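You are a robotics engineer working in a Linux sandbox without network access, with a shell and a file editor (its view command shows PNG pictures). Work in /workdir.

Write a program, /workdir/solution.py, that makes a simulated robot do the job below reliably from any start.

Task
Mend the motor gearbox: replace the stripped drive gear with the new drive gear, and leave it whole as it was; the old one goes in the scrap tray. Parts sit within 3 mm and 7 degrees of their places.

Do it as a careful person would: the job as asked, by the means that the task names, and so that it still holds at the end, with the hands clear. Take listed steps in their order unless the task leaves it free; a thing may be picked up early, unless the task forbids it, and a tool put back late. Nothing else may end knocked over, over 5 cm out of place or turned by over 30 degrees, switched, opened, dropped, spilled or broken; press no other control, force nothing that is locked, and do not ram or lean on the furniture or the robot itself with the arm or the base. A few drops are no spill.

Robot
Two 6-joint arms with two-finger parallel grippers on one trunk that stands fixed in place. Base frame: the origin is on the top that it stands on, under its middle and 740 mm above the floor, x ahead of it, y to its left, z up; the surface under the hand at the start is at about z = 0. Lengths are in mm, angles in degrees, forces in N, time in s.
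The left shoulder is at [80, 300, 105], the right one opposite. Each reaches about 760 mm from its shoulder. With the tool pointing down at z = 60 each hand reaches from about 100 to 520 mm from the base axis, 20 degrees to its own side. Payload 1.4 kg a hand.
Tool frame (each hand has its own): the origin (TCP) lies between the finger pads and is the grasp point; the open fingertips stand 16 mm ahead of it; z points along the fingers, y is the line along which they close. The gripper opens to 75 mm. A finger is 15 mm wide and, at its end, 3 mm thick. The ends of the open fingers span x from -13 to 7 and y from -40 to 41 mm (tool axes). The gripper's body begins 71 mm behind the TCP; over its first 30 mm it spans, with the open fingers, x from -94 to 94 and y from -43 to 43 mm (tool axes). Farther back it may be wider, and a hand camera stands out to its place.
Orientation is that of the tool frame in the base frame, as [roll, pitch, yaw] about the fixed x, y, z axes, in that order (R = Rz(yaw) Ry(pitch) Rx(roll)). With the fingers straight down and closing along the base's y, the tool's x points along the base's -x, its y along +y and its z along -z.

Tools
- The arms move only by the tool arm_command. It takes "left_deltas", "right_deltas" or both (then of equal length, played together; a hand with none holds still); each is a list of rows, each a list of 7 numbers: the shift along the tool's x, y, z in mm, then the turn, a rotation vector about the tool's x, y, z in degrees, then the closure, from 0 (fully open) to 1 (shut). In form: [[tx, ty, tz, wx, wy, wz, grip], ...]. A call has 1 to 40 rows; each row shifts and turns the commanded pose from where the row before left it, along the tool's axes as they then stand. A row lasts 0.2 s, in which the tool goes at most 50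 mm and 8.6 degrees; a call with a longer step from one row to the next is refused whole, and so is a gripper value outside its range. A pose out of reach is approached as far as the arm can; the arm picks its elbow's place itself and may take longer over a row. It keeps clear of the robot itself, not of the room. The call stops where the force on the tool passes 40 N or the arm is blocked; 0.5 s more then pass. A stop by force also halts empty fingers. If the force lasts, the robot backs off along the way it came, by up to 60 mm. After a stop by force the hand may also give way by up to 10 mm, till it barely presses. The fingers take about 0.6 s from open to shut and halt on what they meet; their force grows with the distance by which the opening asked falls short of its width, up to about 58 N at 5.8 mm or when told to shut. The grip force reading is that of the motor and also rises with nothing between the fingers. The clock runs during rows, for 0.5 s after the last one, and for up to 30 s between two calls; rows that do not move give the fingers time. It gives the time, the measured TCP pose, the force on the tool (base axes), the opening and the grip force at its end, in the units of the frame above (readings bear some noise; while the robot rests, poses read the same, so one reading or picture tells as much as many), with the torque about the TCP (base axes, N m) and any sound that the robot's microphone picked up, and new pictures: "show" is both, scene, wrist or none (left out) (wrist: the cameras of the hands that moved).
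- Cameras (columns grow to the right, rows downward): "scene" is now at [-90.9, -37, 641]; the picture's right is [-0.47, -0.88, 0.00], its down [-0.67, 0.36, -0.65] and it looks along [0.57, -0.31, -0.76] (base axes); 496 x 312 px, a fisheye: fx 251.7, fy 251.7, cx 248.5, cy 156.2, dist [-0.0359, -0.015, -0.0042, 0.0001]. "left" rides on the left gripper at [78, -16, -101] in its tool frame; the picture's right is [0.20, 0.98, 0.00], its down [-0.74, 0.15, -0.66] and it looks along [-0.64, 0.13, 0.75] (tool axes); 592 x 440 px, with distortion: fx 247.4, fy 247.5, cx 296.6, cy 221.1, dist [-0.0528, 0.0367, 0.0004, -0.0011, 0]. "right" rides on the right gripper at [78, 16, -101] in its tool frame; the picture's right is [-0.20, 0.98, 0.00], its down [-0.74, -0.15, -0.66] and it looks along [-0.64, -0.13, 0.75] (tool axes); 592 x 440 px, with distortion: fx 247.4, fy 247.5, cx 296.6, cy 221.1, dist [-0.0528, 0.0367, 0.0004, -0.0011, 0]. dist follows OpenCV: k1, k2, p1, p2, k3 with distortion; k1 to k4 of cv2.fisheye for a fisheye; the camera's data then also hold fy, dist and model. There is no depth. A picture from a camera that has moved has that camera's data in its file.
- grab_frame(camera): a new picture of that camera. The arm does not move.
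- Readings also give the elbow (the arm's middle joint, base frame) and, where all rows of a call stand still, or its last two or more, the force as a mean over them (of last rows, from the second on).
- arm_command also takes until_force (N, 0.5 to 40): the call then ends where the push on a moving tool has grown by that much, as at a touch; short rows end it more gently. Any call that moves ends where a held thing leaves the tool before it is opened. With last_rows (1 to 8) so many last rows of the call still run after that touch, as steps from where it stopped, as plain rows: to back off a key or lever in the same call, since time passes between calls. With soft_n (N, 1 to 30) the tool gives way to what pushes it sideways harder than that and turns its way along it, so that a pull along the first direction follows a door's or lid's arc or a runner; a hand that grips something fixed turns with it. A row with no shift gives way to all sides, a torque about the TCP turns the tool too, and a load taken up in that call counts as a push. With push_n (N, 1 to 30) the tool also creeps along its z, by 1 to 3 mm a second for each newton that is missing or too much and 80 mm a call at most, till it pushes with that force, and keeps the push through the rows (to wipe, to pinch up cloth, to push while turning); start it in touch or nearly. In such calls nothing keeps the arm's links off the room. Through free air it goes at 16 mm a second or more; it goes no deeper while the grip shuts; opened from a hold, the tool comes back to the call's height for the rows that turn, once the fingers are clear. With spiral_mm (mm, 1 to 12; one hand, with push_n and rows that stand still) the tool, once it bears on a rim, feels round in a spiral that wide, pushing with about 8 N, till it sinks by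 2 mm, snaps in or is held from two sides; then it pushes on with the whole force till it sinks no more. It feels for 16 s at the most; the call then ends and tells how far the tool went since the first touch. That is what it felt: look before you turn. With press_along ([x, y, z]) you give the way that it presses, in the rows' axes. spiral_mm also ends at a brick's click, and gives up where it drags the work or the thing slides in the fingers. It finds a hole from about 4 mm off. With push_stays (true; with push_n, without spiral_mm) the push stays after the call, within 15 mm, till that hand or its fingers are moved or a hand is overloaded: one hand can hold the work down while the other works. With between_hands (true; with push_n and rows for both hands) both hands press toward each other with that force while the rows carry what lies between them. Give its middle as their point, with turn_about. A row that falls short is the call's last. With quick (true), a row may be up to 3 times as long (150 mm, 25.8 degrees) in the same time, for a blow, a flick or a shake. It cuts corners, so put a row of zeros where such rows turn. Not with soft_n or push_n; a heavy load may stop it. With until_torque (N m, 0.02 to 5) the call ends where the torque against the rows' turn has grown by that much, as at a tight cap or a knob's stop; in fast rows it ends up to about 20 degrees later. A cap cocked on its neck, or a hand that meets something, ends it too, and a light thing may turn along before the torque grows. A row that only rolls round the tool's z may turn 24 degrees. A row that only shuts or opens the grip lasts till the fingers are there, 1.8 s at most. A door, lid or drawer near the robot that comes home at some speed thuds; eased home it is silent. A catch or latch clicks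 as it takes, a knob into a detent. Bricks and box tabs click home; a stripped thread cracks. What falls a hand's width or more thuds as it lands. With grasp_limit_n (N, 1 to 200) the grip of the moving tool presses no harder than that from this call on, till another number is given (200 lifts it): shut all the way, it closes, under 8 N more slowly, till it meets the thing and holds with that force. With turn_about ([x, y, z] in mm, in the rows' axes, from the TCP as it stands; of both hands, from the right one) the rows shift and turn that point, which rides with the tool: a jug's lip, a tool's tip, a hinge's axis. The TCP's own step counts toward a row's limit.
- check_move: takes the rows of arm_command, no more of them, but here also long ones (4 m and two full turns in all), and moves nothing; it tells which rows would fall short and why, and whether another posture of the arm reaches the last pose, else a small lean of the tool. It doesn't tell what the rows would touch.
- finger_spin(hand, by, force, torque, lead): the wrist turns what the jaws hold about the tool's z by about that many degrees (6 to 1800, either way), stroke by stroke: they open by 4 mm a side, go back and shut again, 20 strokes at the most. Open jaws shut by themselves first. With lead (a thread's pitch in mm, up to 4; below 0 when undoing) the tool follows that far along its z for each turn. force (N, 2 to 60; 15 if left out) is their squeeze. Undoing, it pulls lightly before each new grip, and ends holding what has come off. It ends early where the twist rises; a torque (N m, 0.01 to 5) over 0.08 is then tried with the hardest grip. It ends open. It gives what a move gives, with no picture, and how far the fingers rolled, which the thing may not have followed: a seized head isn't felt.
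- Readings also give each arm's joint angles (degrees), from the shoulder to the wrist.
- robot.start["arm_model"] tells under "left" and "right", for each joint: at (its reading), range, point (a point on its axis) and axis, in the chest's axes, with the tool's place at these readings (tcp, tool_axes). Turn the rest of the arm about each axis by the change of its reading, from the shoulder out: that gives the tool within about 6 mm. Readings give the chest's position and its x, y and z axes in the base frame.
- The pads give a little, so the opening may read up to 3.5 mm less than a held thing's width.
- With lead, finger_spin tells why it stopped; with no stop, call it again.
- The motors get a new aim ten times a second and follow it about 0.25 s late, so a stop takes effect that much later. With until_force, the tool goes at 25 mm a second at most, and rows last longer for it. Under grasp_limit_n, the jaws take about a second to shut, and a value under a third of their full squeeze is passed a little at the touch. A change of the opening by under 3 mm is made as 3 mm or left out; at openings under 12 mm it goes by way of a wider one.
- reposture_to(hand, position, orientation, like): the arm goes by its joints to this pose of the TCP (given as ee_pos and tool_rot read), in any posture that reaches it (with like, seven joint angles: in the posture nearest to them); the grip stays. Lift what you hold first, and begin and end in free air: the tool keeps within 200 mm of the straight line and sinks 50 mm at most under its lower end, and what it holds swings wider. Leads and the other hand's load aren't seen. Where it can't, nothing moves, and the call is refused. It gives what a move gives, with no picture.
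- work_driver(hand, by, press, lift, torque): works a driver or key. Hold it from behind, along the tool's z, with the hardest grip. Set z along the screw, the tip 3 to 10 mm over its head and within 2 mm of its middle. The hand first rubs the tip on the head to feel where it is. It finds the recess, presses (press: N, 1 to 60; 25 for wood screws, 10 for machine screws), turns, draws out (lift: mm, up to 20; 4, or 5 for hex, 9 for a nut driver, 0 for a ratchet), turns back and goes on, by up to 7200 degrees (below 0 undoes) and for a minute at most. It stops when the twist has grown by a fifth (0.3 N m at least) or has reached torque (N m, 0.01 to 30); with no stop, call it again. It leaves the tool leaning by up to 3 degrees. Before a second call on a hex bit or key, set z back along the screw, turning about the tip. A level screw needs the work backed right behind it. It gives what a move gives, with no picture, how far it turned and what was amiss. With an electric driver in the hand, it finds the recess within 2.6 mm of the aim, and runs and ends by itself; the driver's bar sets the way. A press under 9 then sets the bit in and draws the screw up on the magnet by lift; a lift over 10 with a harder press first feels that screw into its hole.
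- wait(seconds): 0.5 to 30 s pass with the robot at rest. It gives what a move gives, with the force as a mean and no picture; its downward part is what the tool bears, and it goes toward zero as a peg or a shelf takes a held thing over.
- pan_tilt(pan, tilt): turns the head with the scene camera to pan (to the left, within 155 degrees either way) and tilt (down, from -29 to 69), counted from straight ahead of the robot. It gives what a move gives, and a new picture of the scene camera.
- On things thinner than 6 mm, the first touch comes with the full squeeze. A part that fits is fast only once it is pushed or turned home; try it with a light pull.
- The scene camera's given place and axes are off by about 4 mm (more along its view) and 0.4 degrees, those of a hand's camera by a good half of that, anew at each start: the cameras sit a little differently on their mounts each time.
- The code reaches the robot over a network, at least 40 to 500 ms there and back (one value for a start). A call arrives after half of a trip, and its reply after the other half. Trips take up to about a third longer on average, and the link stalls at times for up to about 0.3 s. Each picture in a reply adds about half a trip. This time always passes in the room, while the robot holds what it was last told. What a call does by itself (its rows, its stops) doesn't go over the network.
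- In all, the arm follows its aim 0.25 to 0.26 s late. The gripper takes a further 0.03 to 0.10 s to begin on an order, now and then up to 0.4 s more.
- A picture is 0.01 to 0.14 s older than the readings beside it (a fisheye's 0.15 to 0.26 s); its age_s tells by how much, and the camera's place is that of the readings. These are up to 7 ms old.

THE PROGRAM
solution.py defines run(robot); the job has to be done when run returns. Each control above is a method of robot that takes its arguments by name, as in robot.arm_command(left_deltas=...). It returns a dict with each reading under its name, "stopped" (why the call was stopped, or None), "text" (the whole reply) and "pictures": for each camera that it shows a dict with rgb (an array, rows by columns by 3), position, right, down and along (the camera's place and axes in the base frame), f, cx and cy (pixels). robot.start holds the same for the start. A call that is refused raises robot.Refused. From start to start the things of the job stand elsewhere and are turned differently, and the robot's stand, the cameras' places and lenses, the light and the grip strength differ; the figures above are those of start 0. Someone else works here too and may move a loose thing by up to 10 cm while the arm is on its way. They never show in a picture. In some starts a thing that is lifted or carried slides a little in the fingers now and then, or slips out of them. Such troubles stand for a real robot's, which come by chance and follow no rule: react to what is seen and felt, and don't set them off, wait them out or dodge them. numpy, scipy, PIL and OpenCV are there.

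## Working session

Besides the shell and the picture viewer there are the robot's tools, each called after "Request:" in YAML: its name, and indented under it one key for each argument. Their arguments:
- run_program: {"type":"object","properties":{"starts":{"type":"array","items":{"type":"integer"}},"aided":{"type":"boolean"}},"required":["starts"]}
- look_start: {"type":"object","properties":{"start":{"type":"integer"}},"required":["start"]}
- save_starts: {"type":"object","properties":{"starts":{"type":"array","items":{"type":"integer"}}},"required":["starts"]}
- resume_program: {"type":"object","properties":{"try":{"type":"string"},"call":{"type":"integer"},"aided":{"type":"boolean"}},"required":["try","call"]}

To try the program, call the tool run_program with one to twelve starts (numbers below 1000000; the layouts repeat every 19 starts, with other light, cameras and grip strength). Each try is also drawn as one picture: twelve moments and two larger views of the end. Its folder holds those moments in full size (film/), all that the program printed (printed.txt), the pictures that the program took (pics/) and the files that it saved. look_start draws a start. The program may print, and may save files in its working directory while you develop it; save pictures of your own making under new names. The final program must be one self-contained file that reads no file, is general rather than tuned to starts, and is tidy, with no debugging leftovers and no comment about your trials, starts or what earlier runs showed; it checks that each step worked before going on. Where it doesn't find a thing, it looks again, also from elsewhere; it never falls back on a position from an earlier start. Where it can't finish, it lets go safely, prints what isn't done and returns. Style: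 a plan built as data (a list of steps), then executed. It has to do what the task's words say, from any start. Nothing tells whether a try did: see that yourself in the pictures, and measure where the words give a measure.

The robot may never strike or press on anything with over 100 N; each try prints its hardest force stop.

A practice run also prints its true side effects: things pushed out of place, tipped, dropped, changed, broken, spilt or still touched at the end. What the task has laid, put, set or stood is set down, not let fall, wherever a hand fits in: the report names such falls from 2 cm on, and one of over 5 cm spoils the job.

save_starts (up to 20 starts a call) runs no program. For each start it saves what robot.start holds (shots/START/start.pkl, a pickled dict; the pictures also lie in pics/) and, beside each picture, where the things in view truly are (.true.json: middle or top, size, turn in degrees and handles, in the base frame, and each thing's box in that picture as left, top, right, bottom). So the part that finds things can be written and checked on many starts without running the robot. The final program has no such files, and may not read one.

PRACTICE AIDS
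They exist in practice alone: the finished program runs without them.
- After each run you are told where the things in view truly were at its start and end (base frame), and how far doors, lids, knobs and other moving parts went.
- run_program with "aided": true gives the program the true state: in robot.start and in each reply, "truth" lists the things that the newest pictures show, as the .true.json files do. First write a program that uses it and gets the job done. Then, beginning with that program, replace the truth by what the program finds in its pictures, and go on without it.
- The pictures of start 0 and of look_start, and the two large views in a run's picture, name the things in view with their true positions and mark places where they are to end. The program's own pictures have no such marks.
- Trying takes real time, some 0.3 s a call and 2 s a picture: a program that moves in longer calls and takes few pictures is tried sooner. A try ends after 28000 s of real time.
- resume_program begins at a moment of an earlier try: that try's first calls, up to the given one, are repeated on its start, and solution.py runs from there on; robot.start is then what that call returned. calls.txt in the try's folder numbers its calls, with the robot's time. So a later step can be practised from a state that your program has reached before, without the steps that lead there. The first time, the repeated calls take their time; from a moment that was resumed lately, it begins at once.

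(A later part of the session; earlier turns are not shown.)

View /tmp/m.png

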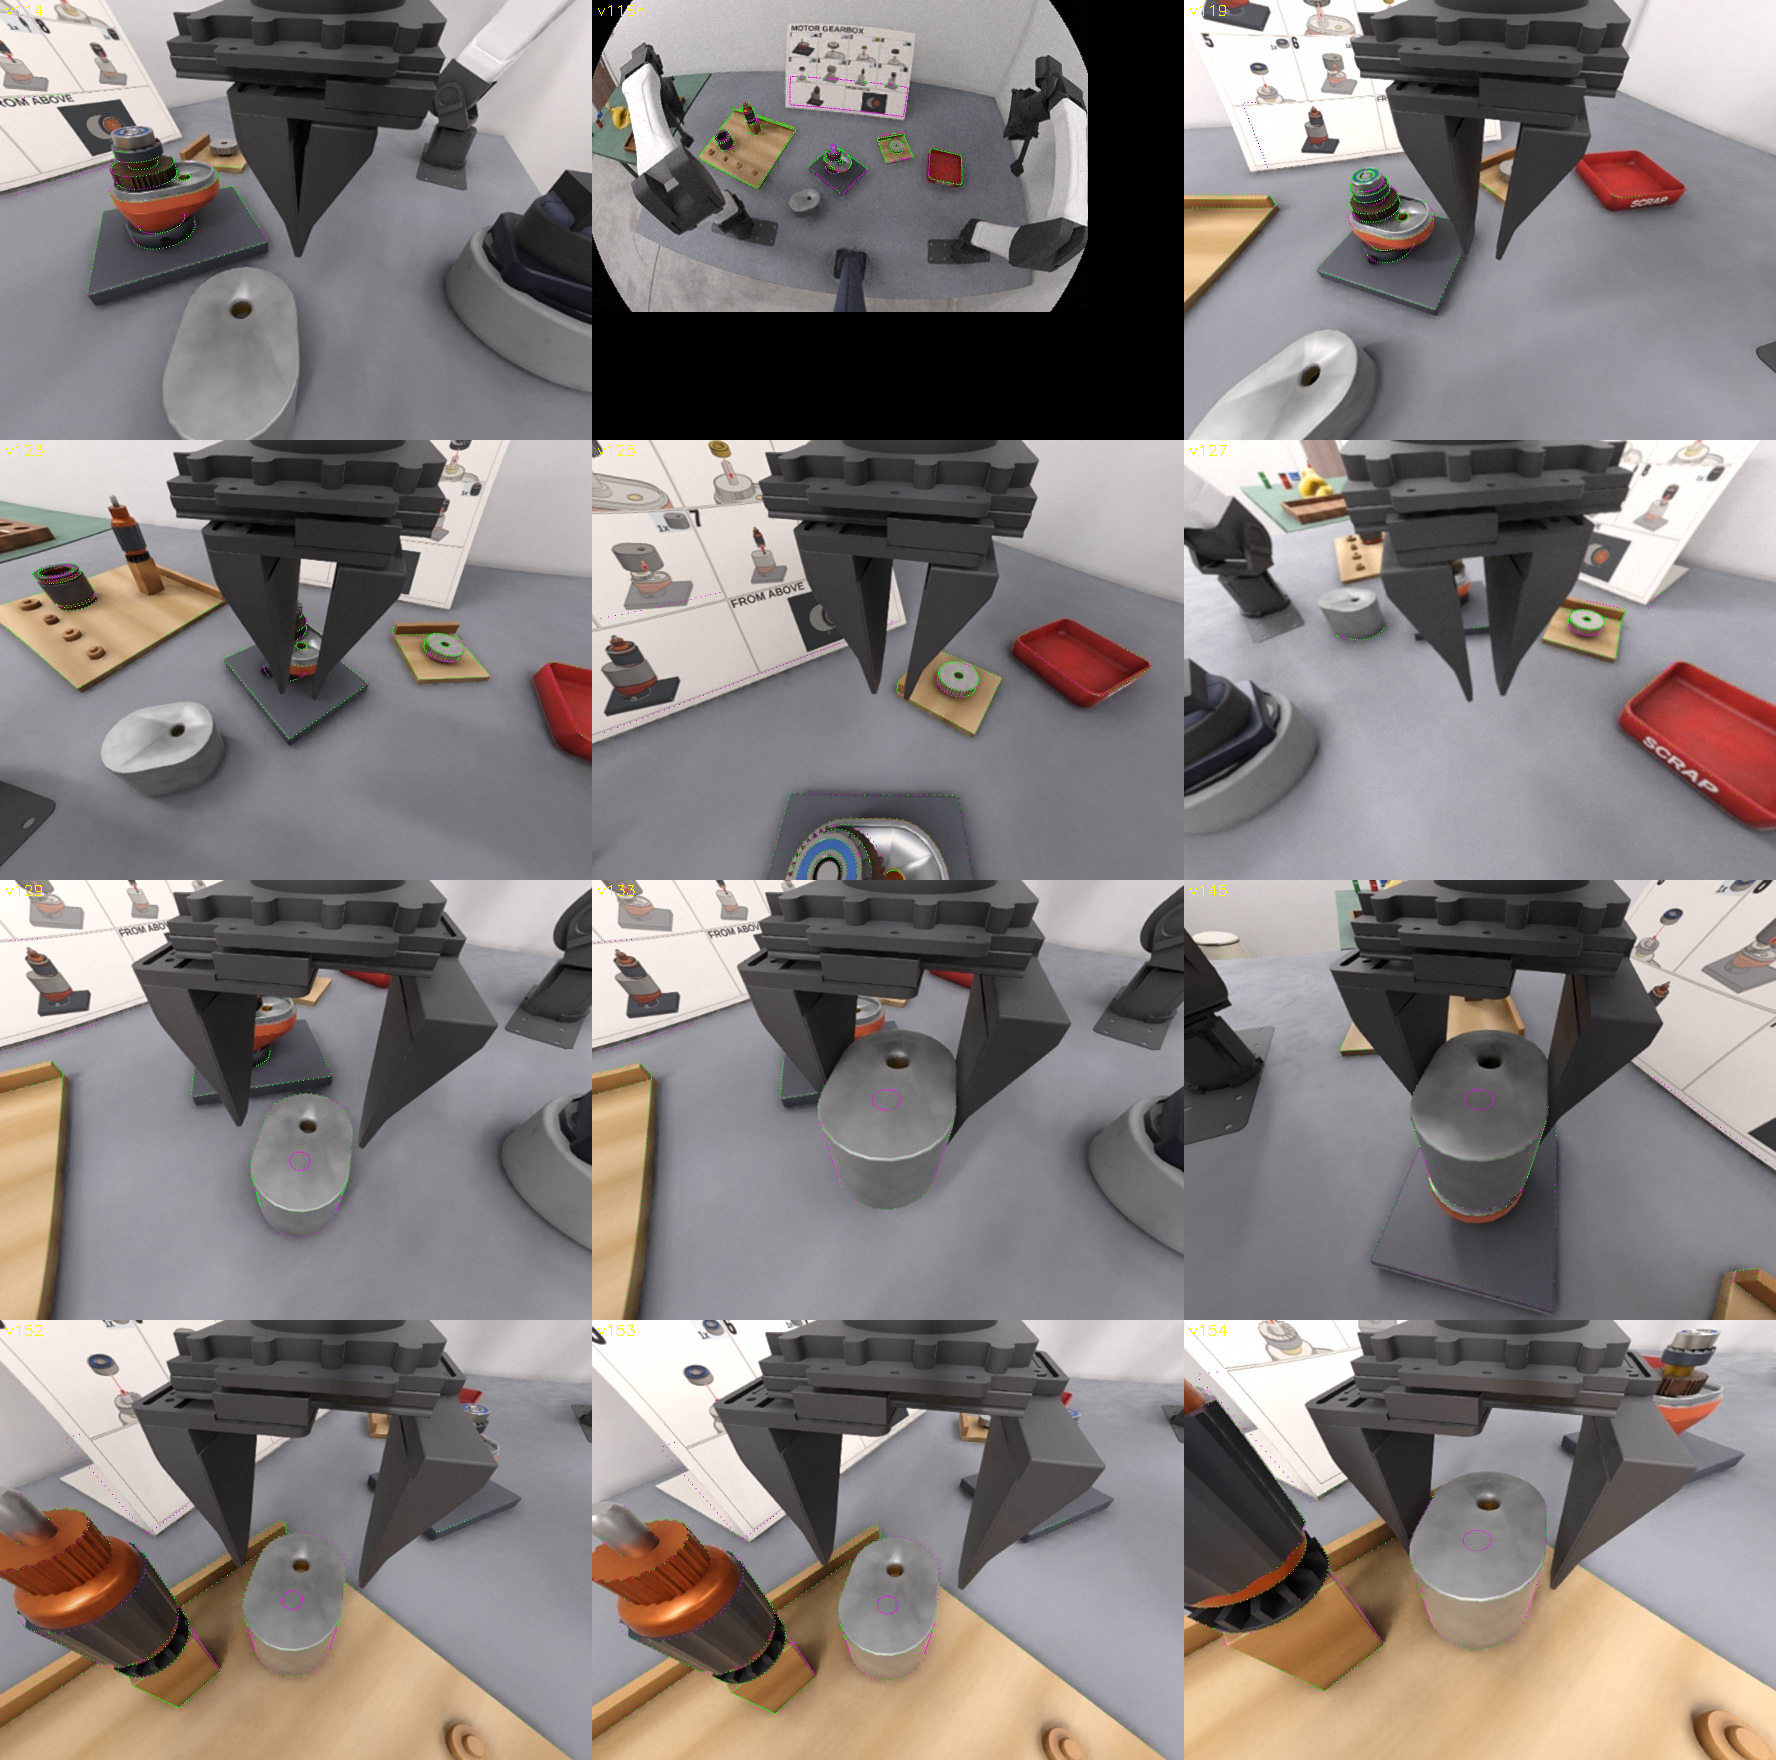

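```bash
cd /workdir; ls; ls src dev old; wc -l src/*; cat dev/final.sh
```

```text
__pycache__
dev
old
pics
runs
shots
solution.py
src
start0
dev:
ba.py
ba1.pkl
ba1.py
base.py
bl.py
chaos.py
chaos2.py
chaos2_tail.py
chaos3.py
chaos3_tail.py
chaos_tail.py
crop.py
d1.py
dbg.py
dd.py
e1.py
e2.py
e3.py
e4.py
e5.py
e6.py
e7.py
e8.py
ea.py
ed.py
fh.py
final.sh
fing.py
fs.py
fv.py
fx.py
geo.py
grid.py
h1.py
h2.py
hemmed.pkl
hm.py
hm2.py
hm3.py
hm4.py
hm5.py
hm6.py
hm7.py
hv.py
k2.py
kin.py
ld.py
lf.py
main.py
mk.sh
mkc.sh
mont.py
moved.pkl
pl.py
pr.py
rf.py
rg.py
rh.py
rp.py
rq.py
rs.py
rs2.py
st.py
stack.py
sx.py
t.py
tl.py
tones.py
tp.py
unpack.py
vz.py

old:
ba.py
solution_good1.py
solution_v2.py
src1
src_drag
src_good1
src_v2
vz.py

src:
a_head.py
b_shape.py
c_models.py
d_view.py
e_belief.py
f_arm.py
g_bench.py
h_search.py
i_plan.py
j_skill.py
k_run.py
   141 src/a_head.py
   114 src/b_shape.py
   129 src/c_models.py
   217 src/d_view.py
   114 src/e_belief.py
   299 src/f_arm.py
   178 src/g_bench.py
   178 src/h_search.py
   367 src/i_plan.py
   398 src/j_skill.py
    13 src/k_run.py
  2148 total
#!/bin/bash
cd /workdir; python - <<'PY'
import glob
open('solution.py','w').write('\n\n\n'.join(open(f).read().strip('\n') for f in sorted(glob.glob('src/[a-z]_*.py')))+'\n')
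PY
python -m py_compile solution.py; awk 'length>120 {print "long: "FNR}' solution.py; wc -l solution.py
```

```bash
cd /workdir; cp old/solution_v2.py solution.py; cat src/a_head.py src/b_shape.py src/c_models.py
```

```text
"""Mends the motor gearbox: strips it down, scraps the old drive gear, fits the new one and builds it up again.

Things are found and followed by fitting models of their shapes to the edges in the pictures. The same fits tell how far
each arm's readings are off, so that the hands are steered by sight. Lengths are in mm, angles in degrees, forces in N.
"""
from dataclasses import dataclass
from functools import cache, partial
from itertools import chain, islice, product, takewhile

import cv2
import numpy as np
from scipy.linalg import block_diag
from scipy.spatial import ConvexHull
from scipy.spatial.distance import cdist
from scipy.spatial.transform import Rotation

PLAN = [
    ("begin",),
    ("find", "tray"), ("find", "spares"), ("find", "board"), ("find", "case"), ("notice", "easel"),
    ("survey", "tray"), ("survey", "board"), ("survey", "case"),
    ("move", "coil", "board"),
    ("move", "armature", "rest"),
    ("move", "cover", "board"),
    ("move", "bearing", "board"),
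    ("move", "ratchet", "board"),
    ("move", "spacer", "board"),
    ("move", "old gear", "tray"),
    ("move", "new gear", "case"),
    ("move", "spacer", "case"),
    ("move", "ratchet", "case"),
    ("move", "bearing", "case"),
    ("move", "cover", "case"),
    ("move", "armature", "case"),
    ("move", "coil", "case"),
    ("confirm", "old gear", "tray"),
    ("clear",),
]


# ----------------------------------------------------------------------------- frames

UP = np.array([0.0, 0.0, 1.0])


def turn(vector):
    """The rotation matrix of a rotation vector in degrees."""
    return cv2.Rodrigues(np.radians(np.asarray(vector, float)))[0]


def turn_of(rotation):
    """The rotation vector, in degrees, of a rotation matrix."""
    return np.degrees(cv2.Rodrigues(np.ascontiguousarray(rotation))[0].ravel())


def frame(place=(0, 0, 0), rotation=None):
    pose = np.eye(4)
    pose[:3, 3] = place
    if rotation is not None:
        pose[:3, :3] = rotation
    return pose


def upright(x, y, yaw=0.0, z=0.0):
    return frame((x, y, z), turn((0, 0, yaw)))


def inverse(pose):
    return frame(-pose[:3, :3].T @ pose[:3, 3], pose[:3, :3].T)


def carry(pose, points):
    return np.asarray(points, float) @ pose[:3, :3].T + pose[:3, 3]


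def nudge(six):
    """The frame of a shift (mm) and a turn (degrees)."""
    return frame(six[:3], turn(six[3:]))


def shifted(pose, by):
    return frame(pose[:3, 3] + by, pose[:3, :3])


def above(pose, height):
    return shifted(pose, UP * height)


def gap_between(pose, other):
    """The shift (mm) and the turn (degrees), in base axes, that take `pose` to `other`."""
    return np.r_[other[:3, 3] - pose[:3, 3], turn_of(other[:3, :3] @ pose[:3, :3].T)]


def apart(pose, other):
    return np.linalg.norm(other[:3, 3] - pose[:3, 3])


def span(pose, other):
    """How far apart two poses are, a degree counting as 6 mm."""
    gap = gap_between(pose, other)
    return max(np.linalg.norm(gap[:3]), 6 * np.linalg.norm(gap[3:]), 1e-6)


def toward(pose, other, share):
    gap = share * gap_between(pose, other)
    return frame(pose[:3, 3] + gap[:3], turn(gap[3:]) @ pose[:3, :3])


def heading(vector):
    return float(np.degrees(np.arctan2(vector[1], vector[0])))


def bearing(angle):
    return np.array([np.cos(np.radians(angle)), np.sin(np.radians(angle)), 0.0])


def lean_of(pose):
    """The angle, in degrees, between a frame's z and the upright."""
    return float(np.degrees(np.arccos(np.clip(pose[2, 2], -1, 1))))


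def dot(vectors, others):
    return np.einsum("...i,...i", vectors, others)


def cross(vectors, others):
    return vectors[..., (1, 2, 0)] * others[..., (2, 0, 1)] - vectors[..., (2, 0, 1)] * others[..., (1, 2, 0)]


def unit(vectors):
    return vectors / np.maximum(np.linalg.norm(vectors, axis=-1, keepdims=True), 1e-9)


def tool_axes(course, pitch):
    """Fingers that close level and point `pitch` degrees below the heading `course`."""
    return turn((0, 0, course)) @ turn((0, 90 + pitch, 0))


def course_of(tool):
    return heading(tool[:3, 1]) - 90


# ----------------------------------------------------------------------------- shapes

def tone(rgb):
    """Log brightness, warmth and greenness: their steps outlast a change of light."""
    log = np.log(np.asarray(rgb, np.float32) + 20)
    red, green, blue = log[..., 0], log[..., 1], log[..., 2]
    return np.stack([0.2 * red + 0.3 * green + 0.1 * blue, red - blue,
                     1.5 * (green - 0.5 * (red + blue))], axis=-1)


COLOURS = {  # a face that looks up, a face that looks sideways
    "table": ((134, 134, 138), (134, 134, 138)),
    "iron": ((85, 85, 92), (47, 48, 52)),
    "black": ((62, 62, 64), (35, 35, 37)),
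    "blue": ((66, 67, 73), (50, 50, 55)),
    "orange": ((205, 98, 60), (174, 80, 48)),
    "copper": ((175, 85, 38), (140, 60, 20)),
    "zinc": ((163, 164, 161), (110, 107, 102)),
    "steel": ((170, 167, 161), (98, 94, 88)),
    "brass": ((180, 148, 66), (112, 88, 38)),
    "seal": ((77, 110, 172), (77, 110, 172)),
    "rust": ((106, 74, 53), (52, 34, 22)),
    "teeth": ((143, 138, 131), (110, 108, 105)),
    "slate": ((72, 75, 86), (52, 53, 59)),
    "shade": ((76, 75, 72), (68, 67, 64)),
    "bush": ((115, 65, 12), (115, 65, 12)),
    "pine": ((200, 166, 117), (115, 90, 58)),
    "oak": ((190, 142, 94), (125, 81, 42)),
    "red": ((143, 40, 36), (117, 32, 32)),
    "paper": ((215, 213, 208), (205, 203, 198)),
    "hole": ((43, 35, 28), (43, 35, 28)),
}
TONES = {name: tone(faces) for name, faces in COLOURS.items()}


class Solid:
    """An upright prism whose outline is a rectangle (half sides a, b) grown by r.

    `edges` names those worth looking for: t(op), f(oot), s(ides). A `hollow` one is open at the top.
    """

    def __init__(self, colour, z0, z1, r, x=0.0, y=0.0, a=0.0, b=0.0, edges="tfs", hollow=False):
        self.colour, self.edges, self.hollow = colour, edges, hollow
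        self.z0, self.z1, self.r = z0, z1, r
        self.centre, self.half = np.array([x, y], float), np.array([a, b], float)
        angles = np.radians(np.arange(0, 360, 10 if r > 3 else 45))
        normals = np.c_[np.cos(angles), np.sin(angles), 0 * angles]
        reach = normals[:, :2] @ self.centre + np.abs(normals[:, :2]) @ self.half + r - 0.25
        self.planes = np.vstack([[0, 0, 1, -z1], [0, 0, -1, z0], np.c_[normals, -reach]])
        self.middle = np.array([x, y, (z0 + z1) / 2])
        self.bound = np.hypot(np.hypot(a, b) + r, (z1 - z0) / 2) + 1
        self.rim, runs = self.outline()
        self.lines = [(np.c_[self.rim, np.full(len(runs), z)], np.c_[runs, np.zeros(len(runs))])
                      for kind, z in (("t", z1), ("f", z0)) if kind in edges]

    def outline(self):
        """The middles and the runs of short pieces round the outline."""
        step = np.clip((self.r + self.half.max()) / 10, 1.0, 5.0)
        signs = np.array([(1, 1), (-1, 1), (-1, -1), (1, -1), (1, 1)])
        knots = []
        for k in range(4):
            angles = np.linspace(k, k + 1, 2 + int(self.r * np.pi / 2 / step)) * np.pi / 2
            arc = signs[k] * self.half + self.r * np.c_[np.cos(angles), np.sin(angles)]
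            side = (signs[k + 1] - signs[k]) * self.half
            count = int(np.ceil(np.linalg.norm(side) / step))
            knots += [*arc[:-1], *(arc[-1] + side * i / count for i in range(count))]
        runs = np.roll(knots, -1, axis=0) - knots
        return self.centre + knots + runs / 2, runs

    def samples(self, eye):
        """For each edge seen from `eye`, the middles and the runs of its pieces."""
        if "s" not in self.edges:
            return self.lines
        rays, ahead = self.rim - eye[:2], self.centre - eye[:2]
        aside = np.arctan2(rays @ (-ahead[1], ahead[0]), rays @ ahead)
        count = max(2, int((self.z1 - self.z0) / 2))
        runs = np.tile(UP * (self.z1 - self.z0) / count, (count, 1))
        return self.lines + [((*widest, self.z0) + runs.cumsum(axis=0) - runs / 2, runs)
                             for widest in self.rim[[aside.argmin(), aside.argmax()]]]

    def distance(self, points):
        beyond = np.abs(points[:, :2] - self.centre) - self.half
        aside = np.linalg.norm(np.maximum(beyond, 0), axis=1) + np.minimum(beyond.max(axis=1), 0) - self.r
        over = np.maximum(self.z0 - points[:, 2], points[:, 2] - self.z1)
        aside = np.abs(aside) if self.hollow else aside
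        return np.hypot(np.maximum(aside, 0), np.maximum(over, 0)) + np.minimum(np.maximum(aside, over), 0)


def block(colour, z0, z1, length, width, bevel=0.5, **more):
    return Solid(colour, z0, z1, bevel, a=length / 2 - bevel, b=width / 2 - bevel, **more)


def patch(colour, z, r, **more):
    """A round mark or the mouth of a hole: on a top face or, at a height of nought or less, on the foot."""
    if z <= 0:
        return Solid(colour, z - 0.02, z + 0.1, r, **{"edges": "f", **more})
    return Solid(colour, z - 0.1, z + 0.02, r, **{"edges": "t", **more})


def marks(height, *rings):
    """Rings (colour, radius), the widest first, that are alike on both faces of a part."""
    return [patch(colour, z, r) for i, (colour, r) in enumerate(rings) for z in (-0.02 * i, height + 0.02 * i)]


def entry(planes, eye, rays, hollow=False):
    """Where rays from `eye` meet a convex body (inf if never), and by which plane they enter it."""
    slope = planes[:, :3] @ rays.T + 1e-12
    at = -(planes[:, :3] @ eye + planes[:, 3])[:, None] / slope
    inward = np.where(slope < 0, at, -np.inf)
    first, last = inward.max(axis=0), np.where(slope > 0, at, np.inf).min(axis=0)
    plane = inward.argmax(axis=0)
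    return np.where((first < last) & (last > 0), np.where(hollow & (plane == 0), last, first), np.inf), plane


SPINDLE, MOTOR = -13.0, 13.0
SHAPES = {
    "case": [block("iron", 0, 14.8, 131.7, 109.7, 1.5, edges="t"),
             Solid("iron", 14.8, 25, 26.3, x=SPINDLE, edges="f"),
             Solid("orange", 25, 52, 19, x=SPINDLE, edges="f"),
             Solid("orange", 52, 61.5, 27.9, a=13.1, edges="ts"),
             patch("zinc", 61.5, 27.9, a=13.1, edges=""),
             Solid("zinc", 61.6, 66, 24.5, a=13, edges="", hollow=True),
             patch("bush", 61.7, 5.3, x=MOTOR),
             Solid("steel", 62, 68, 8, x=SPINDLE, edges=""),
             Solid("steel", 68, 102, 5, x=SPINDLE, edges="s")],
    "cover": [Solid("zinc", 0, 47.5, 28.1, a=13), patch("hole", 47.5, 5.8, x=MOTOR), patch("shade", 0, 25.3, a=13)],
    "coil": [Solid("black", 0, 5.1, 25.8), Solid("copper", 5.1, 8.4, 24, edges=""),
             Solid("black", 8.4, 44, 25.8, edges="tf"), Solid("blue", 10.5, 41.5, 27.3, edges="s"),
             Solid("copper", 44, 47.5, 24, edges=""), Solid("black", 47.5, 52, 25.8), *marks(52, ("hole", 19.5))],
    "armature": [Solid("steel", 0, 6, 2.4, edges=""), Solid("steel", 6, 27, 3.85, edges="s"),
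                 Solid("steel", 27, 54.2, 4.9, edges="s"), Solid("black", 54.2, 61.2, 16.9, edges="fs"),
                 Solid("copper", 65.3, 71.3, 15, edges="f"), Solid("blue", 71.3, 104.5, 17.3),
                 Solid("copper", 104.5, 112, 15, edges=""), Solid("copper", 112, 125.1, 10.9, edges="ts"),
                 Solid("steel", 125.1, 137.5, 3.9, edges="s")],
    "bearing": [Solid("steel", 0, 7.8, 12.6, edges="fs"), *marks(7.8, ("seal", 11), ("steel", 7.4), ("hole", 5.3))],
    "ratchet": [Solid("slate", 0, 7.5, 16.1), patch("teeth", 7.5, 16.1, edges=""), patch("blue", 7.52, 8.75),
                patch("hole", 0, 5.3)],
    "spacer": [Solid("brass", 0, 7.2, 10.1), *marks(7.2, ("hole", 5.2))],
    "old gear": [Solid("rust", 0, 10, 21.4), *marks(10, ("hole", 5.45))],
    "new gear": [Solid("steel", 0, 10, 21.4), *marks(10, ("hole", 5.3))],
    "board": [block("pine", 0, 9, 270.2, 230, edges="t"), block("oak", 9, 24.4, 270.2, 7.7, y=111.2),
              *(Solid("oak", 9, 21, 13, x=x, y=-80, edges="") for x in (-94, -31, 31, 94))],
    "rest": [block("oak", 9, 64.5, 29.3, 29.3), patch("hole", 64.5, 5.65)],
    "spares": [block("pine", 0, 9, 90, 90, edges="t"), block("oak", 9, 24.4, 90, 7.6, y=41.3),
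               Solid("oak", 9, 17, 13, y=-5, edges="")],
    "tray": [block("red", 4, 28, 109.2, 109.2, 12, edges="t", hollow=True)],
    "easel": [block("paper", 0, 2, 420, 4, edges="")],
    "leaflet": [block("paper", -2, 0, 420, 110, y=55, edges="t"), block("paper", -2, 0, 420, 190, y=202, edges="")],
}
FIXTURES = ("case", "board", "spares", "tray")
TABLE = (0, 720), (-480, 820)  # along x and y: where a fallen part is looked for; and where the other things are:
REGIONS = {**dict.fromkeys(FIXTURES, ((60, 640), (-480, 680))), "easel": ((360, 680), (-300, 500))}
OFF_LIMITS = [Solid("iron", 0, 92, 1, a=49, b=330), Solid("iron", 0, 600, 84, x=-77),  # the robot's trunk and feet
              *(Solid("iron", 0, 150, 60, x=68, y=y) for y in (300, -300)),
              Solid("paper", 0, 900, 1, y=-600, a=900, b=120),  # the wall to its right
              Solid("oak", 0, 30, 1, y=1060, a=900, b=200)]  # and what lies on the bench to its left
PARKED_ARM = Solid("iron", 200, 600, 85, x=-130, a=120)  # about the point on the table under its tool


@dataclass(frozen=True)
class Grip:
    width: float
    toe: float  # the height of the fingertips over the face that the part rests on
    along: float = 0.0  # and their distance from its foot
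    course: float = 0.0  # degrees between the fingers' course and the part's length


@dataclass(frozen=True)
class Stance:
    """A way in which a part rests on a level face, and how it is gripped then."""
    grips: tuple  # the best first
    pitches: tuple  # of the fingers, the best first
    period: int = 0  # the turn about the upright after which it looks the same; nought if it is round
    tipped: tuple = (0, 0, 0)  # its turn from upright
    foot: tuple = (0, 0, 0)  # the point of it that lies on that face

    def pose(self):
        return frame(rotation=turn(self.tipped)) @ frame(-np.array(self.foot))


RING_PITCHES, FALLEN_PITCHES = (80, 72, 64, 58, 88), (75, 60, 90, 50, 44, 105)


def lying(width, level, *grips, period=180):
    """The stance of a round part on its side, gripped at this level of its axis or else by the further grips."""
    return Stance((Grip(width, width / 2 - 7), *grips), FALLEN_PITCHES, period, (0, 90, 0), (width / 2, 0, level))


def ring(width, height):
    return (Stance((Grip(width, height - 5.5), Grip(width, height - 3.5)), RING_PITCHES),
            lying(width, height / 2, *(Grip(width, width / 2 - 4, along) for along in (4, -4))))


STANCES = {  # the first of each is upright
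    "coil": (Stance((Grip(54.3, 20), Grip(54.3, 30)), (56, 52)), lying(54.3, 26, Grip(52, 37, course=90))),
    "armature": (Stance((Grip(34.1, 76),), (60, 56, 52)),
                 lying(34.1, 80, Grip(34.1, 13, 16), Grip(21.5, 12, 38), Grip(9.5, 12, -38), period=360)),
    "cover": (Stance((Grip(55.5, 10), Grip(55.5, 29), Grip(55.5, 24, 11), Grip(55.5, 24, -11)),
                     (75, 82, 68, 88, 60), 180),
              Stance((Grip(55.5, 32),), FALLEN_PITCHES, 180, (180, 0, 0), (0, 0, 47.5)),
              *(Stance(tuple(Grip(47.5, 36, along) for along in (0, 20, -20)), FALLEN_PITCHES, 180,
                       (90 * side, 0, 0), (0, -28.1 * side, 23.75)) for side in (1, -1))),
    "bearing": ring(25.5, 8.2),
    "ratchet": (*ring(31.5, 7.5), Stance((Grip(31.5, 2),), RING_PITCHES, 0, (180, 0, 0), (0, 0, 7.5))),
    "spacer": ring(19.7, 7.2),
    "old gear": ring(42.3, 9),
    "new gear": ring(42.3, 9),
}
WEIGHTS = {"coil": 4.0, "armature": 2.5, "cover": 1.4, "bearing": 0.2, "ratchet": 0.4, "spacer": 0.15,
           "old gear": 0.9, "new gear": 0.9}
ONE_WAY_UP = ("armature", "cover", "ratchet")


def footing(name, pose):
    """The stance that is nearest to a part's pose, and the frame of that stance's foot."""
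    return max(((stance, pose @ inverse(stance.pose())) for stance in STANCES[name]), key=lambda pair: pair[1][2, 2])


@dataclass(frozen=True)
class Socket:
    """The place of a part's foot on another thing, and the heights at which to stop on the way down to it."""
    place: tuple
    stops: tuple  # the first is just over the mouth; the others are just over or just past a narrow spot
    snaps: bool = False


ON_SPINDLE = (106.5, 98)
SOCKETS = {
    ("coil", "case"): Socket((MOTOR, 0, 110), (198, 172, 155, 121)),
    ("armature", "case"): Socket((MOTOR, 0, 56), (114, 100, 86, 78, 66)),
    ("cover", "case"): Socket((0, 0, 62), (107, 82, 70), snaps=True),
    ("bearing", "case"): Socket((SPINDLE, 0, 95), ON_SPINDLE),
    ("ratchet", "case"): Socket((SPINDLE, 0, 86), ON_SPINDLE),
    ("spacer", "case"): Socket((SPINDLE, 0, 78), ON_SPINDLE),
    ("old gear", "case"): Socket((SPINDLE, 0, 68), ON_SPINDLE),
    ("new gear", "case"): Socket((SPINDLE, 0, 68), ON_SPINDLE),
    ("armature", "rest"): Socket((0, 0, 10.6), (68.5, 54, 41, 33)),
    ("new gear", "spares"): Socket((0, -5, 17), (32,)),
}
FLOORS = {"board": (9, 135, 107), "spares": (9, 45, 37), "tray": (4, 48, 48),  # height, half length, half width
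          "case": (14.8, 66, 55)}
```

```bash
cd /workdir; cat src/d_view.py src/e_belief.py
```

```text
# ----------------------------------------------------------------------------- pictures

class View:
    """One picture with its lens and its camera's pose; `blinds` are convex bodies that hide what lies behind them."""

    def __init__(self, picture, eye, blinds=()):
        self.eye = eye
        self.focal = np.array([picture["f"], picture["fy"]])
        self.centre = np.array([picture["cx"], picture["cy"]]) - 0.5
        self.dist = np.asarray(picture["dist"], float)
        self.fisheye = picture["model"] == "fisheye"
        self.blinds, self.scene = list(blinds), []
        rgb = np.asarray(picture["rgb"], np.float32)
        self.size = np.array(rgb.shape[1::-1])
        self.smooth = cv2.GaussianBlur(rgb, (0, 0), 0.6)
        self.tones = {}

    def tone(self, blur):
        if blur not in self.tones:
            self.tones[blur] = cv2.GaussianBlur(tone(self.smooth), (0, 0), blur)
        return self.tones[blur]

    def project(self, points):
        k = self.dist
        if self.fisheye:
            radius = np.maximum(np.hypot(points[..., 0], points[..., 1]), 1e-9)
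            angle = np.arctan2(radius, points[..., 2])
            flat = points[..., :2] * (angle * np.polyval([*k[::-1], 1], angle ** 2) / radius)[..., None]
        else:
            x, y = (np.clip(points[..., i] / np.maximum(points[..., 2], 1.0), -2, 2) for i in (0, 1))
            r2 = x * x + y * y
            gain = 1 + r2 * (k[0] + r2 * (k[1] + r2 * k[4]))
            flat = np.stack([x * gain + 2 * k[2] * x * y + k[3] * (r2 + 2 * x * x),
                             y * gain + 2 * k[3] * x * y + k[2] * (r2 + 2 * y * y)], axis=-1)
        return self.centre + self.focal * flat

    def inside(self, pixels, margin=5):
        return ((pixels > margin) & (pixels < self.size - 1 - margin)).all(axis=-1)

    def hides(self, points):
        """Which of these points in the camera's frame lie behind a blind?"""
        hidden = np.zeros(len(points), bool)
        for planes in self.blinds:
            hidden |= entry(planes, np.zeros(3), points)[0] < 1
        return hidden

    @staticmethod
    def read(image, pixels):
        return cv2.remap(image, np.ascontiguousarray(pixels, np.float32), None, cv2.INTER_LINEAR,
                         borderMode=cv2.BORDER_REPLICATE)


def cast(rays, shapes, poses, up):
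    """The distance and the tone of the first solid that each ray meets."""
    depth = np.full(len(rays), np.inf)
    tones = np.tile(TONES["table"][0], (len(rays), 1))
    for solids, pose in zip(shapes, poses):
        eye, local = inverse(pose)[:3, 3], rays @ pose[:3, :3]
        for solid in solids:
            ahead = solid.middle - eye
            near = np.flatnonzero(local @ ahead > np.sqrt(max(ahead @ ahead - solid.bound ** 2, 0)))
            if len(near):
                at, plane = entry(solid.planes, eye, local[near], solid.hollow)
                nearer = at < depth[near]
                depth[near[nearer]] = at[nearer]
                lit = np.clip(solid.planes[plane[nearer], :3] @ (up @ pose[:3, :3]), 0, 1)
                tones[near[nearer]] = np.c_[lit, 1 - lit] @ TONES[solid.colour]
    return depth, tones


class Edges:
    """Pieces of edge in the camera's frame, each with the step of tone expected across it."""

    def __init__(self, view, points, runs, steps, body, line):
        self.points, self.step, self.body, self.line = points, steps, body, line
        self.pixels = view.project(points)
        self.slopes = np.stack([view.project(points + axis) - self.pixels for axis in 0.1 * np.eye(3)],
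                               axis=-1) / 0.1
        along = np.einsum("nij,nj->ni", self.slopes, runs)
        self.normal = unit(along[:, ::-1] * (-1, 1))
        self.length = np.linalg.norm(along, axis=1)

    def motion(self, twists):
        """Pixels moved for a unit of each parameter, given each body's (shift, turn) for it."""
        twist = twists[self.body]
        moved = twist[:, :, :3] + cross(twist[:, :, 3:], self.points[:, None])
        return self.slopes @ moved.transpose(0, 2, 1)

    def likeness(self, view, moves, gap, chosen=slice(None)):
        """How like the expected steps of tone those in the picture are, from -1 to 1."""
        image, pixels = view.tone(gap / 2), (self.pixels[chosen] + moves).astype(np.float32)
        aside, step = (gap * self.normal[chosen]).astype(np.float32), self.step[chosen].astype(np.float32)
        seen = view.read(image, pixels + aside) - view.read(image, pixels - aside)
        return 2 * dot(seen, step) / (dot(seen, seen) + dot(step, step) + 0.01)

    def match(self, view, spread):
        """For each piece, the offset along its normal to the likeliest edge, and its worth."""
        offsets = np.arange(-np.ceil(2.5 * spread) - 2, np.ceil(2.5 * spread) + 2.1, 0.5)
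        line = self.pixels[:, None] + offsets[None, :, None] * self.normal[:, None]
        along = (self.normal[:, ::-1] * (1, -1))[:, None]
        profile = sum(view.read(view.smooth, line + s * along) for s in (-1, 0, 1)) / 3
        strength = np.linalg.norm(profile[:, 3:-1] - profile[:, 1:-3], axis=-1)
        before, peak, after = strength[:, :-2], strength[:, 1:-1], strength[:, 2:]
        tones = tone(profile)
        seen, step = tones[:, 6:] - tones[:, :-6], self.step[:, None]
        agree = dot(seen, step) / np.sqrt((dot(seen, seen) + 0.003) * (dot(step, step) + 0.003))
        sure = np.clip(np.linalg.norm(step, axis=-1) / 0.3, 0, 1)
        worth = (1 - sure) * 0.6 + sure * np.clip(agree, 0, 1) ** 2
        worth = worth * peak ** 2 / (peak ** 2 + 100) * ((peak >= before) & (peak > after))
        best = (worth * np.exp(-0.5 * (offsets[3:-3] / spread) ** 2)).argmax(axis=1)
        at = np.arange(len(best)), best
        bend = np.minimum(before[at] - 2 * peak[at] + after[at], -1e-6)
        return offsets[3:-3][best] + 0.25 * np.clip((before[at] - after[at]) / bend, -1, 1), worth[at]


def pieces(shapes, poses):
    """All pieces of edge of the shapes: their middles, runs, bodies and lines."""
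    points, runs, bodies = [], [], []
    for body, (solids, pose) in enumerate(zip(shapes, poses)):
        eye = inverse(pose)[:3, 3]
        for solid in solids:
            for middles, steps in solid.samples(eye):
                points.append(carry(pose, middles))
                runs.append(steps @ pose[:3, :3].T)
                bodies.append(body)
    lines = np.repeat(np.arange(len(runs)), [len(steps) for steps in runs])
    return np.vstack(points), np.vstack(runs), np.array(bodies)[lines], lines


def sight(view, shapes, poses, first=None):
    """The edges that the shapes, or the `first` few of them, would show at these poses in the camera's frame."""
    points, runs, body, line = pieces(shapes[:first], poses)
    strides = np.clip(2.5 * np.linalg.norm(points, axis=1) // (np.linalg.norm(runs, axis=1) * view.focal[0]), 1, 8)
    runs = runs * strides[:, None]
    in_picture = (points[:, 2] > 20) & view.inside(view.project(points))
    kept = np.flatnonzero(in_picture & (np.arange(len(runs)) % strides == 0))
    rays, distance = unit(points[kept]), np.linalg.norm(points[kept], axis=1)
    aside = unit(cross(rays, runs[kept])) * 1.3 / view.focal[0]
    depths, tones = cast(unit(np.vstack([rays, rays + aside, rays - aside])), shapes, poses, view.eye[2, :3])
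    depths, tones = depths.reshape(3, -1), tones.reshape(3, -1, 3)
    clear = (depths[0] > distance - 1.2) & (depths[1:].max(axis=0) > distance - 3) & ~view.hides(points[kept])
    kept = kept[clear]
    return Edges(view, points[kept], runs[kept], (tones[1] - tones[2])[clear], body[kept], line[kept])


def twists_of(place, values):
    """Each body's motion in the camera's frame for a unit of each parameter."""
    backs = np.array([inverse(pose) for pose in place(values)])
    change = np.array([place(values + step) for step in 0.01 * np.eye(len(values))]) @ backs - np.eye(4)
    return change[:, :, (0, 1, 2, 2, 0, 1), (3, 3, 3, 1, 2, 0)].transpose(1, 0, 2) / 0.01


def search(view, see, place, mean, cov, rng):
    """The likeliest parameters within the whole doubt `cov`, by narrowing random trials."""
    values, spread, weigh = mean, cov, np.linalg.inv(cov)
    edges = None
    for gap in (6, 6, 4, 4, 3, 2, 2):
        if edges is None:
            edges = see(place(values))
            weight = edges.length * np.clip(np.linalg.norm(edges.step, axis=1), 0, 0.5)
            if weight.sum() < 5:
                break
            chosen = rng.choice(len(weight), 250, p=weight / weight.sum())
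            motion = edges.motion(twists_of(place, values))[chosen].reshape(-1, len(mean))
            seen = motion.T @ motion / len(chosen)
        if np.sqrt((seen * spread).sum()) < max(gap / 3, 1.5):
            continue
        trials = rng.standard_normal((1200, len(mean))) @ np.linalg.cholesky(spread).T
        trials[0] = 0
        moves = (trials @ motion.T).reshape(len(trials), -1, 2)
        off = values + trials - mean
        score = edges.likeness(view, moves, gap, chosen).mean(axis=1) - 0.003 * ((off @ weigh) * off).sum(axis=1)
        best = trials[np.argsort(-score)[:40]]
        step = best[:6].mean(axis=0)
        scatter = ((best - step) @ seen * (best - step)).sum(axis=1).mean()
        values, edges = values + step, None
        spread = np.linalg.inv(weigh + seen * 6 / max(scatter, 0.5 * gap ** 2))
    return values


@dataclass
class Fit:
    values: np.ndarray
    cov: np.ndarray
    shown: np.ndarray  # for each body, the pixels of edge that it should show
    found: np.ndarray  # and the share of them that the picture bears out
    weakest: tuple  # these two for all bodies together, across the direction in which they are least

    def score(self):
        return self.shown @ (self.found - 0.3)


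def refine(view, see, place, mean, cov, values, spreads=(3, 2, 1.3, 1, 0.8)):
    """Settles the parameters on the picture's edges, as a Kalman update of (mean, cov)."""
    weigh, twists = np.linalg.inv(cov), twists_of(place, values)
    for spread in spreads:
        edges = see(place(values))
        if len(edges.body) < 10:
            return Fit(mean, cov, np.zeros(len(twists)), np.zeros(len(twists)), (0, 0))
        offset, worth = edges.match(view, spread)
        slope = np.einsum("ni,nik->nk", edges.normal, edges.motion(twists))
        share = edges.length / (4 + np.bincount(edges.line, edges.length)[edges.line] / 12)
        change = np.zeros(len(values))
        for _ in range(4):
            miss = offset - slope @ change
            weight = share * worth / (1 + (miss / (0.7 * spread)) ** 2) ** 2 / 0.5 ** 2
            gain = weigh + slope.T @ (slope * weight[:, None])
            change = np.linalg.solve(gain, slope.T @ (weight * offset) + weigh @ (mean - values))
        values = values + change
    clear = edges.length * np.clip(np.linalg.norm(edges.step, axis=1) / 0.3, 0.1, 1)
    met = clear * (np.abs(miss) < 1.0) * (worth > 0.25)
    shown, found = (np.bincount(edges.body, lengths, len(twists)) for lengths in (clear, met))
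    facing = 2 * (edges.normal @ np.array([bearing(angle)[:2] for angle in range(0, 180, 30)]).T) ** 2
    weakest = (clear @ facing).min(), (met @ facing / (clear @ facing + 1)).min()
    return Fit(values, np.linalg.inv(gain), shown, found / np.maximum(shown, 1), weakest)


# ----------------------------------------------------------------------------- belief

class Belief:
    """Blocks of corrections to the arms and to the things' places, with their joint covariance."""

    def __init__(self):
        self.mean, self.cov = np.zeros(0), np.zeros((0, 0))

    def add(self, doubt):
        self.mean = np.r_[self.mean, np.zeros(len(doubt))]
        self.cov = block_diag(self.cov, np.diag(np.square(doubt, dtype=float)))
        return np.arange(len(self.mean) - len(doubt), len(self.mean))

    def blur(self, block, doubt):
        self.cov[block, block] += np.square(doubt)

    def fade(self, block, keep, doubt):
        """Keeps the share `keep` of what was learnt about a block that strays by `doubt`."""
        keep = np.broadcast_to(keep, len(block))
        self.mean[block] *= keep
        self.cov[block] *= keep[:, None]
        self.cov[:, block] *= keep
        self.blur(block, np.sqrt(1 - keep ** 2) * doubt)

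    def part(self, chosen):
        return self.mean[chosen], self.cov[np.ix_(chosen, chosen)]

    def learn(self, chosen, mean, cov):
        """Takes in a better estimate of the chosen entries."""
        old_mean, old_cov = self.part(chosen)
        gain = np.linalg.solve(old_cov, self.cov[chosen]).T
        self.mean = self.mean + gain @ (mean - old_mean)
        self.cov = self.cov + gain @ (cov - old_cov) @ gain.T
        self.cov = (self.cov + self.cov.T) / 2

    def observe(self, slopes, seen, doubt):
        """Takes in measurements that are linear in the state."""
        gain = np.linalg.solve(slopes @ self.cov @ slopes.T + np.diag(np.square(doubt)), slopes @ self.cov).T
        self.mean = self.mean + gain @ (seen - slopes @ self.mean)
        self.cov = self.cov - gain @ slopes @ self.cov


def flat(shift, yaw=0.0):
    """The doubt about a thing that stands on a level face."""
    return np.maximum((shift, shift, 0.05, 0.02, 0.02, yaw), 0.02)


class Thing:
    """A rigid thing at the place `seat` on its parent: another thing, a hand, or None for the table."""

    def __init__(self, name, belief):
        self.name, self.shape, self.belief = name, SHAPES[name], belief
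        self.block = belief.add(np.ones(6))
        self.parent, self.seat, self.doubt, self.pivot = None, None, None, None
        self.last_seen, self.strayed = None, False
        self.height = max(solid.z1 for solid in self.shape)
        self.outline = np.vstack([np.c_[rim, np.full(len(rim), z)] for solid in self.shape for z in (solid.z0, solid.z1)
                                  for rim in [solid.rim[::1 + len(solid.rim) // 16]]])
        self.radius = np.linalg.norm(self.outline[:, :2], axis=1).max()
        self.middle = frame((MOTOR if name == "case" else 0, 0, self.height / 2))

    def put(self, parent, seat, doubt, pivot=frame()):
        """Sets its place anew, with a doubt that is given along and about the axes of `pivot`."""
        self.parent, self.seat, self.doubt, self.pivot = parent, seat, np.asarray(doubt, float), pivot
        self.belief.fade(self.block, 0.0, self.doubt)

    def lose(self):
        if self.known():
            self.last_seen, self.strayed = self.pose(), True
            self.put(None, None, self.doubt)

    def pose(self, state=None):
        state = self.belief.mean if state is None else state
        local = self.seat @ self.pivot @ nudge(state[self.block]) @ inverse(self.pivot)
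        return local if self.parent is None else self.parent.pose(state) @ local

    def seat_on(self, carrier):
        """Its pose in the frame of a thing that it rides on."""
        local = self.seat @ self.pivot @ nudge(self.belief.mean[self.block]) @ inverse(self.pivot)
        return local if self.parent is carrier else self.parent.seat_on(carrier) @ local

    def centre(self, pose):
        return (pose @ self.middle)[:3, 3]

    def turned(self, pose, by):
        """A pose of it, turned about its middle and in its own axes."""
        return pose @ self.middle @ frame(rotation=turn(by)) @ inverse(self.middle)

    def blocks(self):
        """The entries of the belief that its pose depends on."""
        return self.block if self.parent is None else np.r_[self.block, self.parent.blocks()]

    def loose(self):
        """Does it lie free on a face, where a nudge may shift it?"""
        return not (self.name in ("rest", "leaflet") or self.in_hand() or socket_of(self, self.parent))

    def in_hand(self):
        return isinstance(self.parent, Arm)

    def known(self):
        return all(thing.seat is not None for thing in self.lineage())

    def lineage(self):
        """The things that it rides on, from the table up, and itself."""
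        return (self.parent.lineage() if isinstance(self.parent, Thing) else []) + [self]


def socket_of(part, parent):
    return SOCKETS.get((part.name, parent.name)) if isinstance(parent, Thing) else None


def pose_of(parent):
    return np.eye(4) if parent is None else parent.pose()
```

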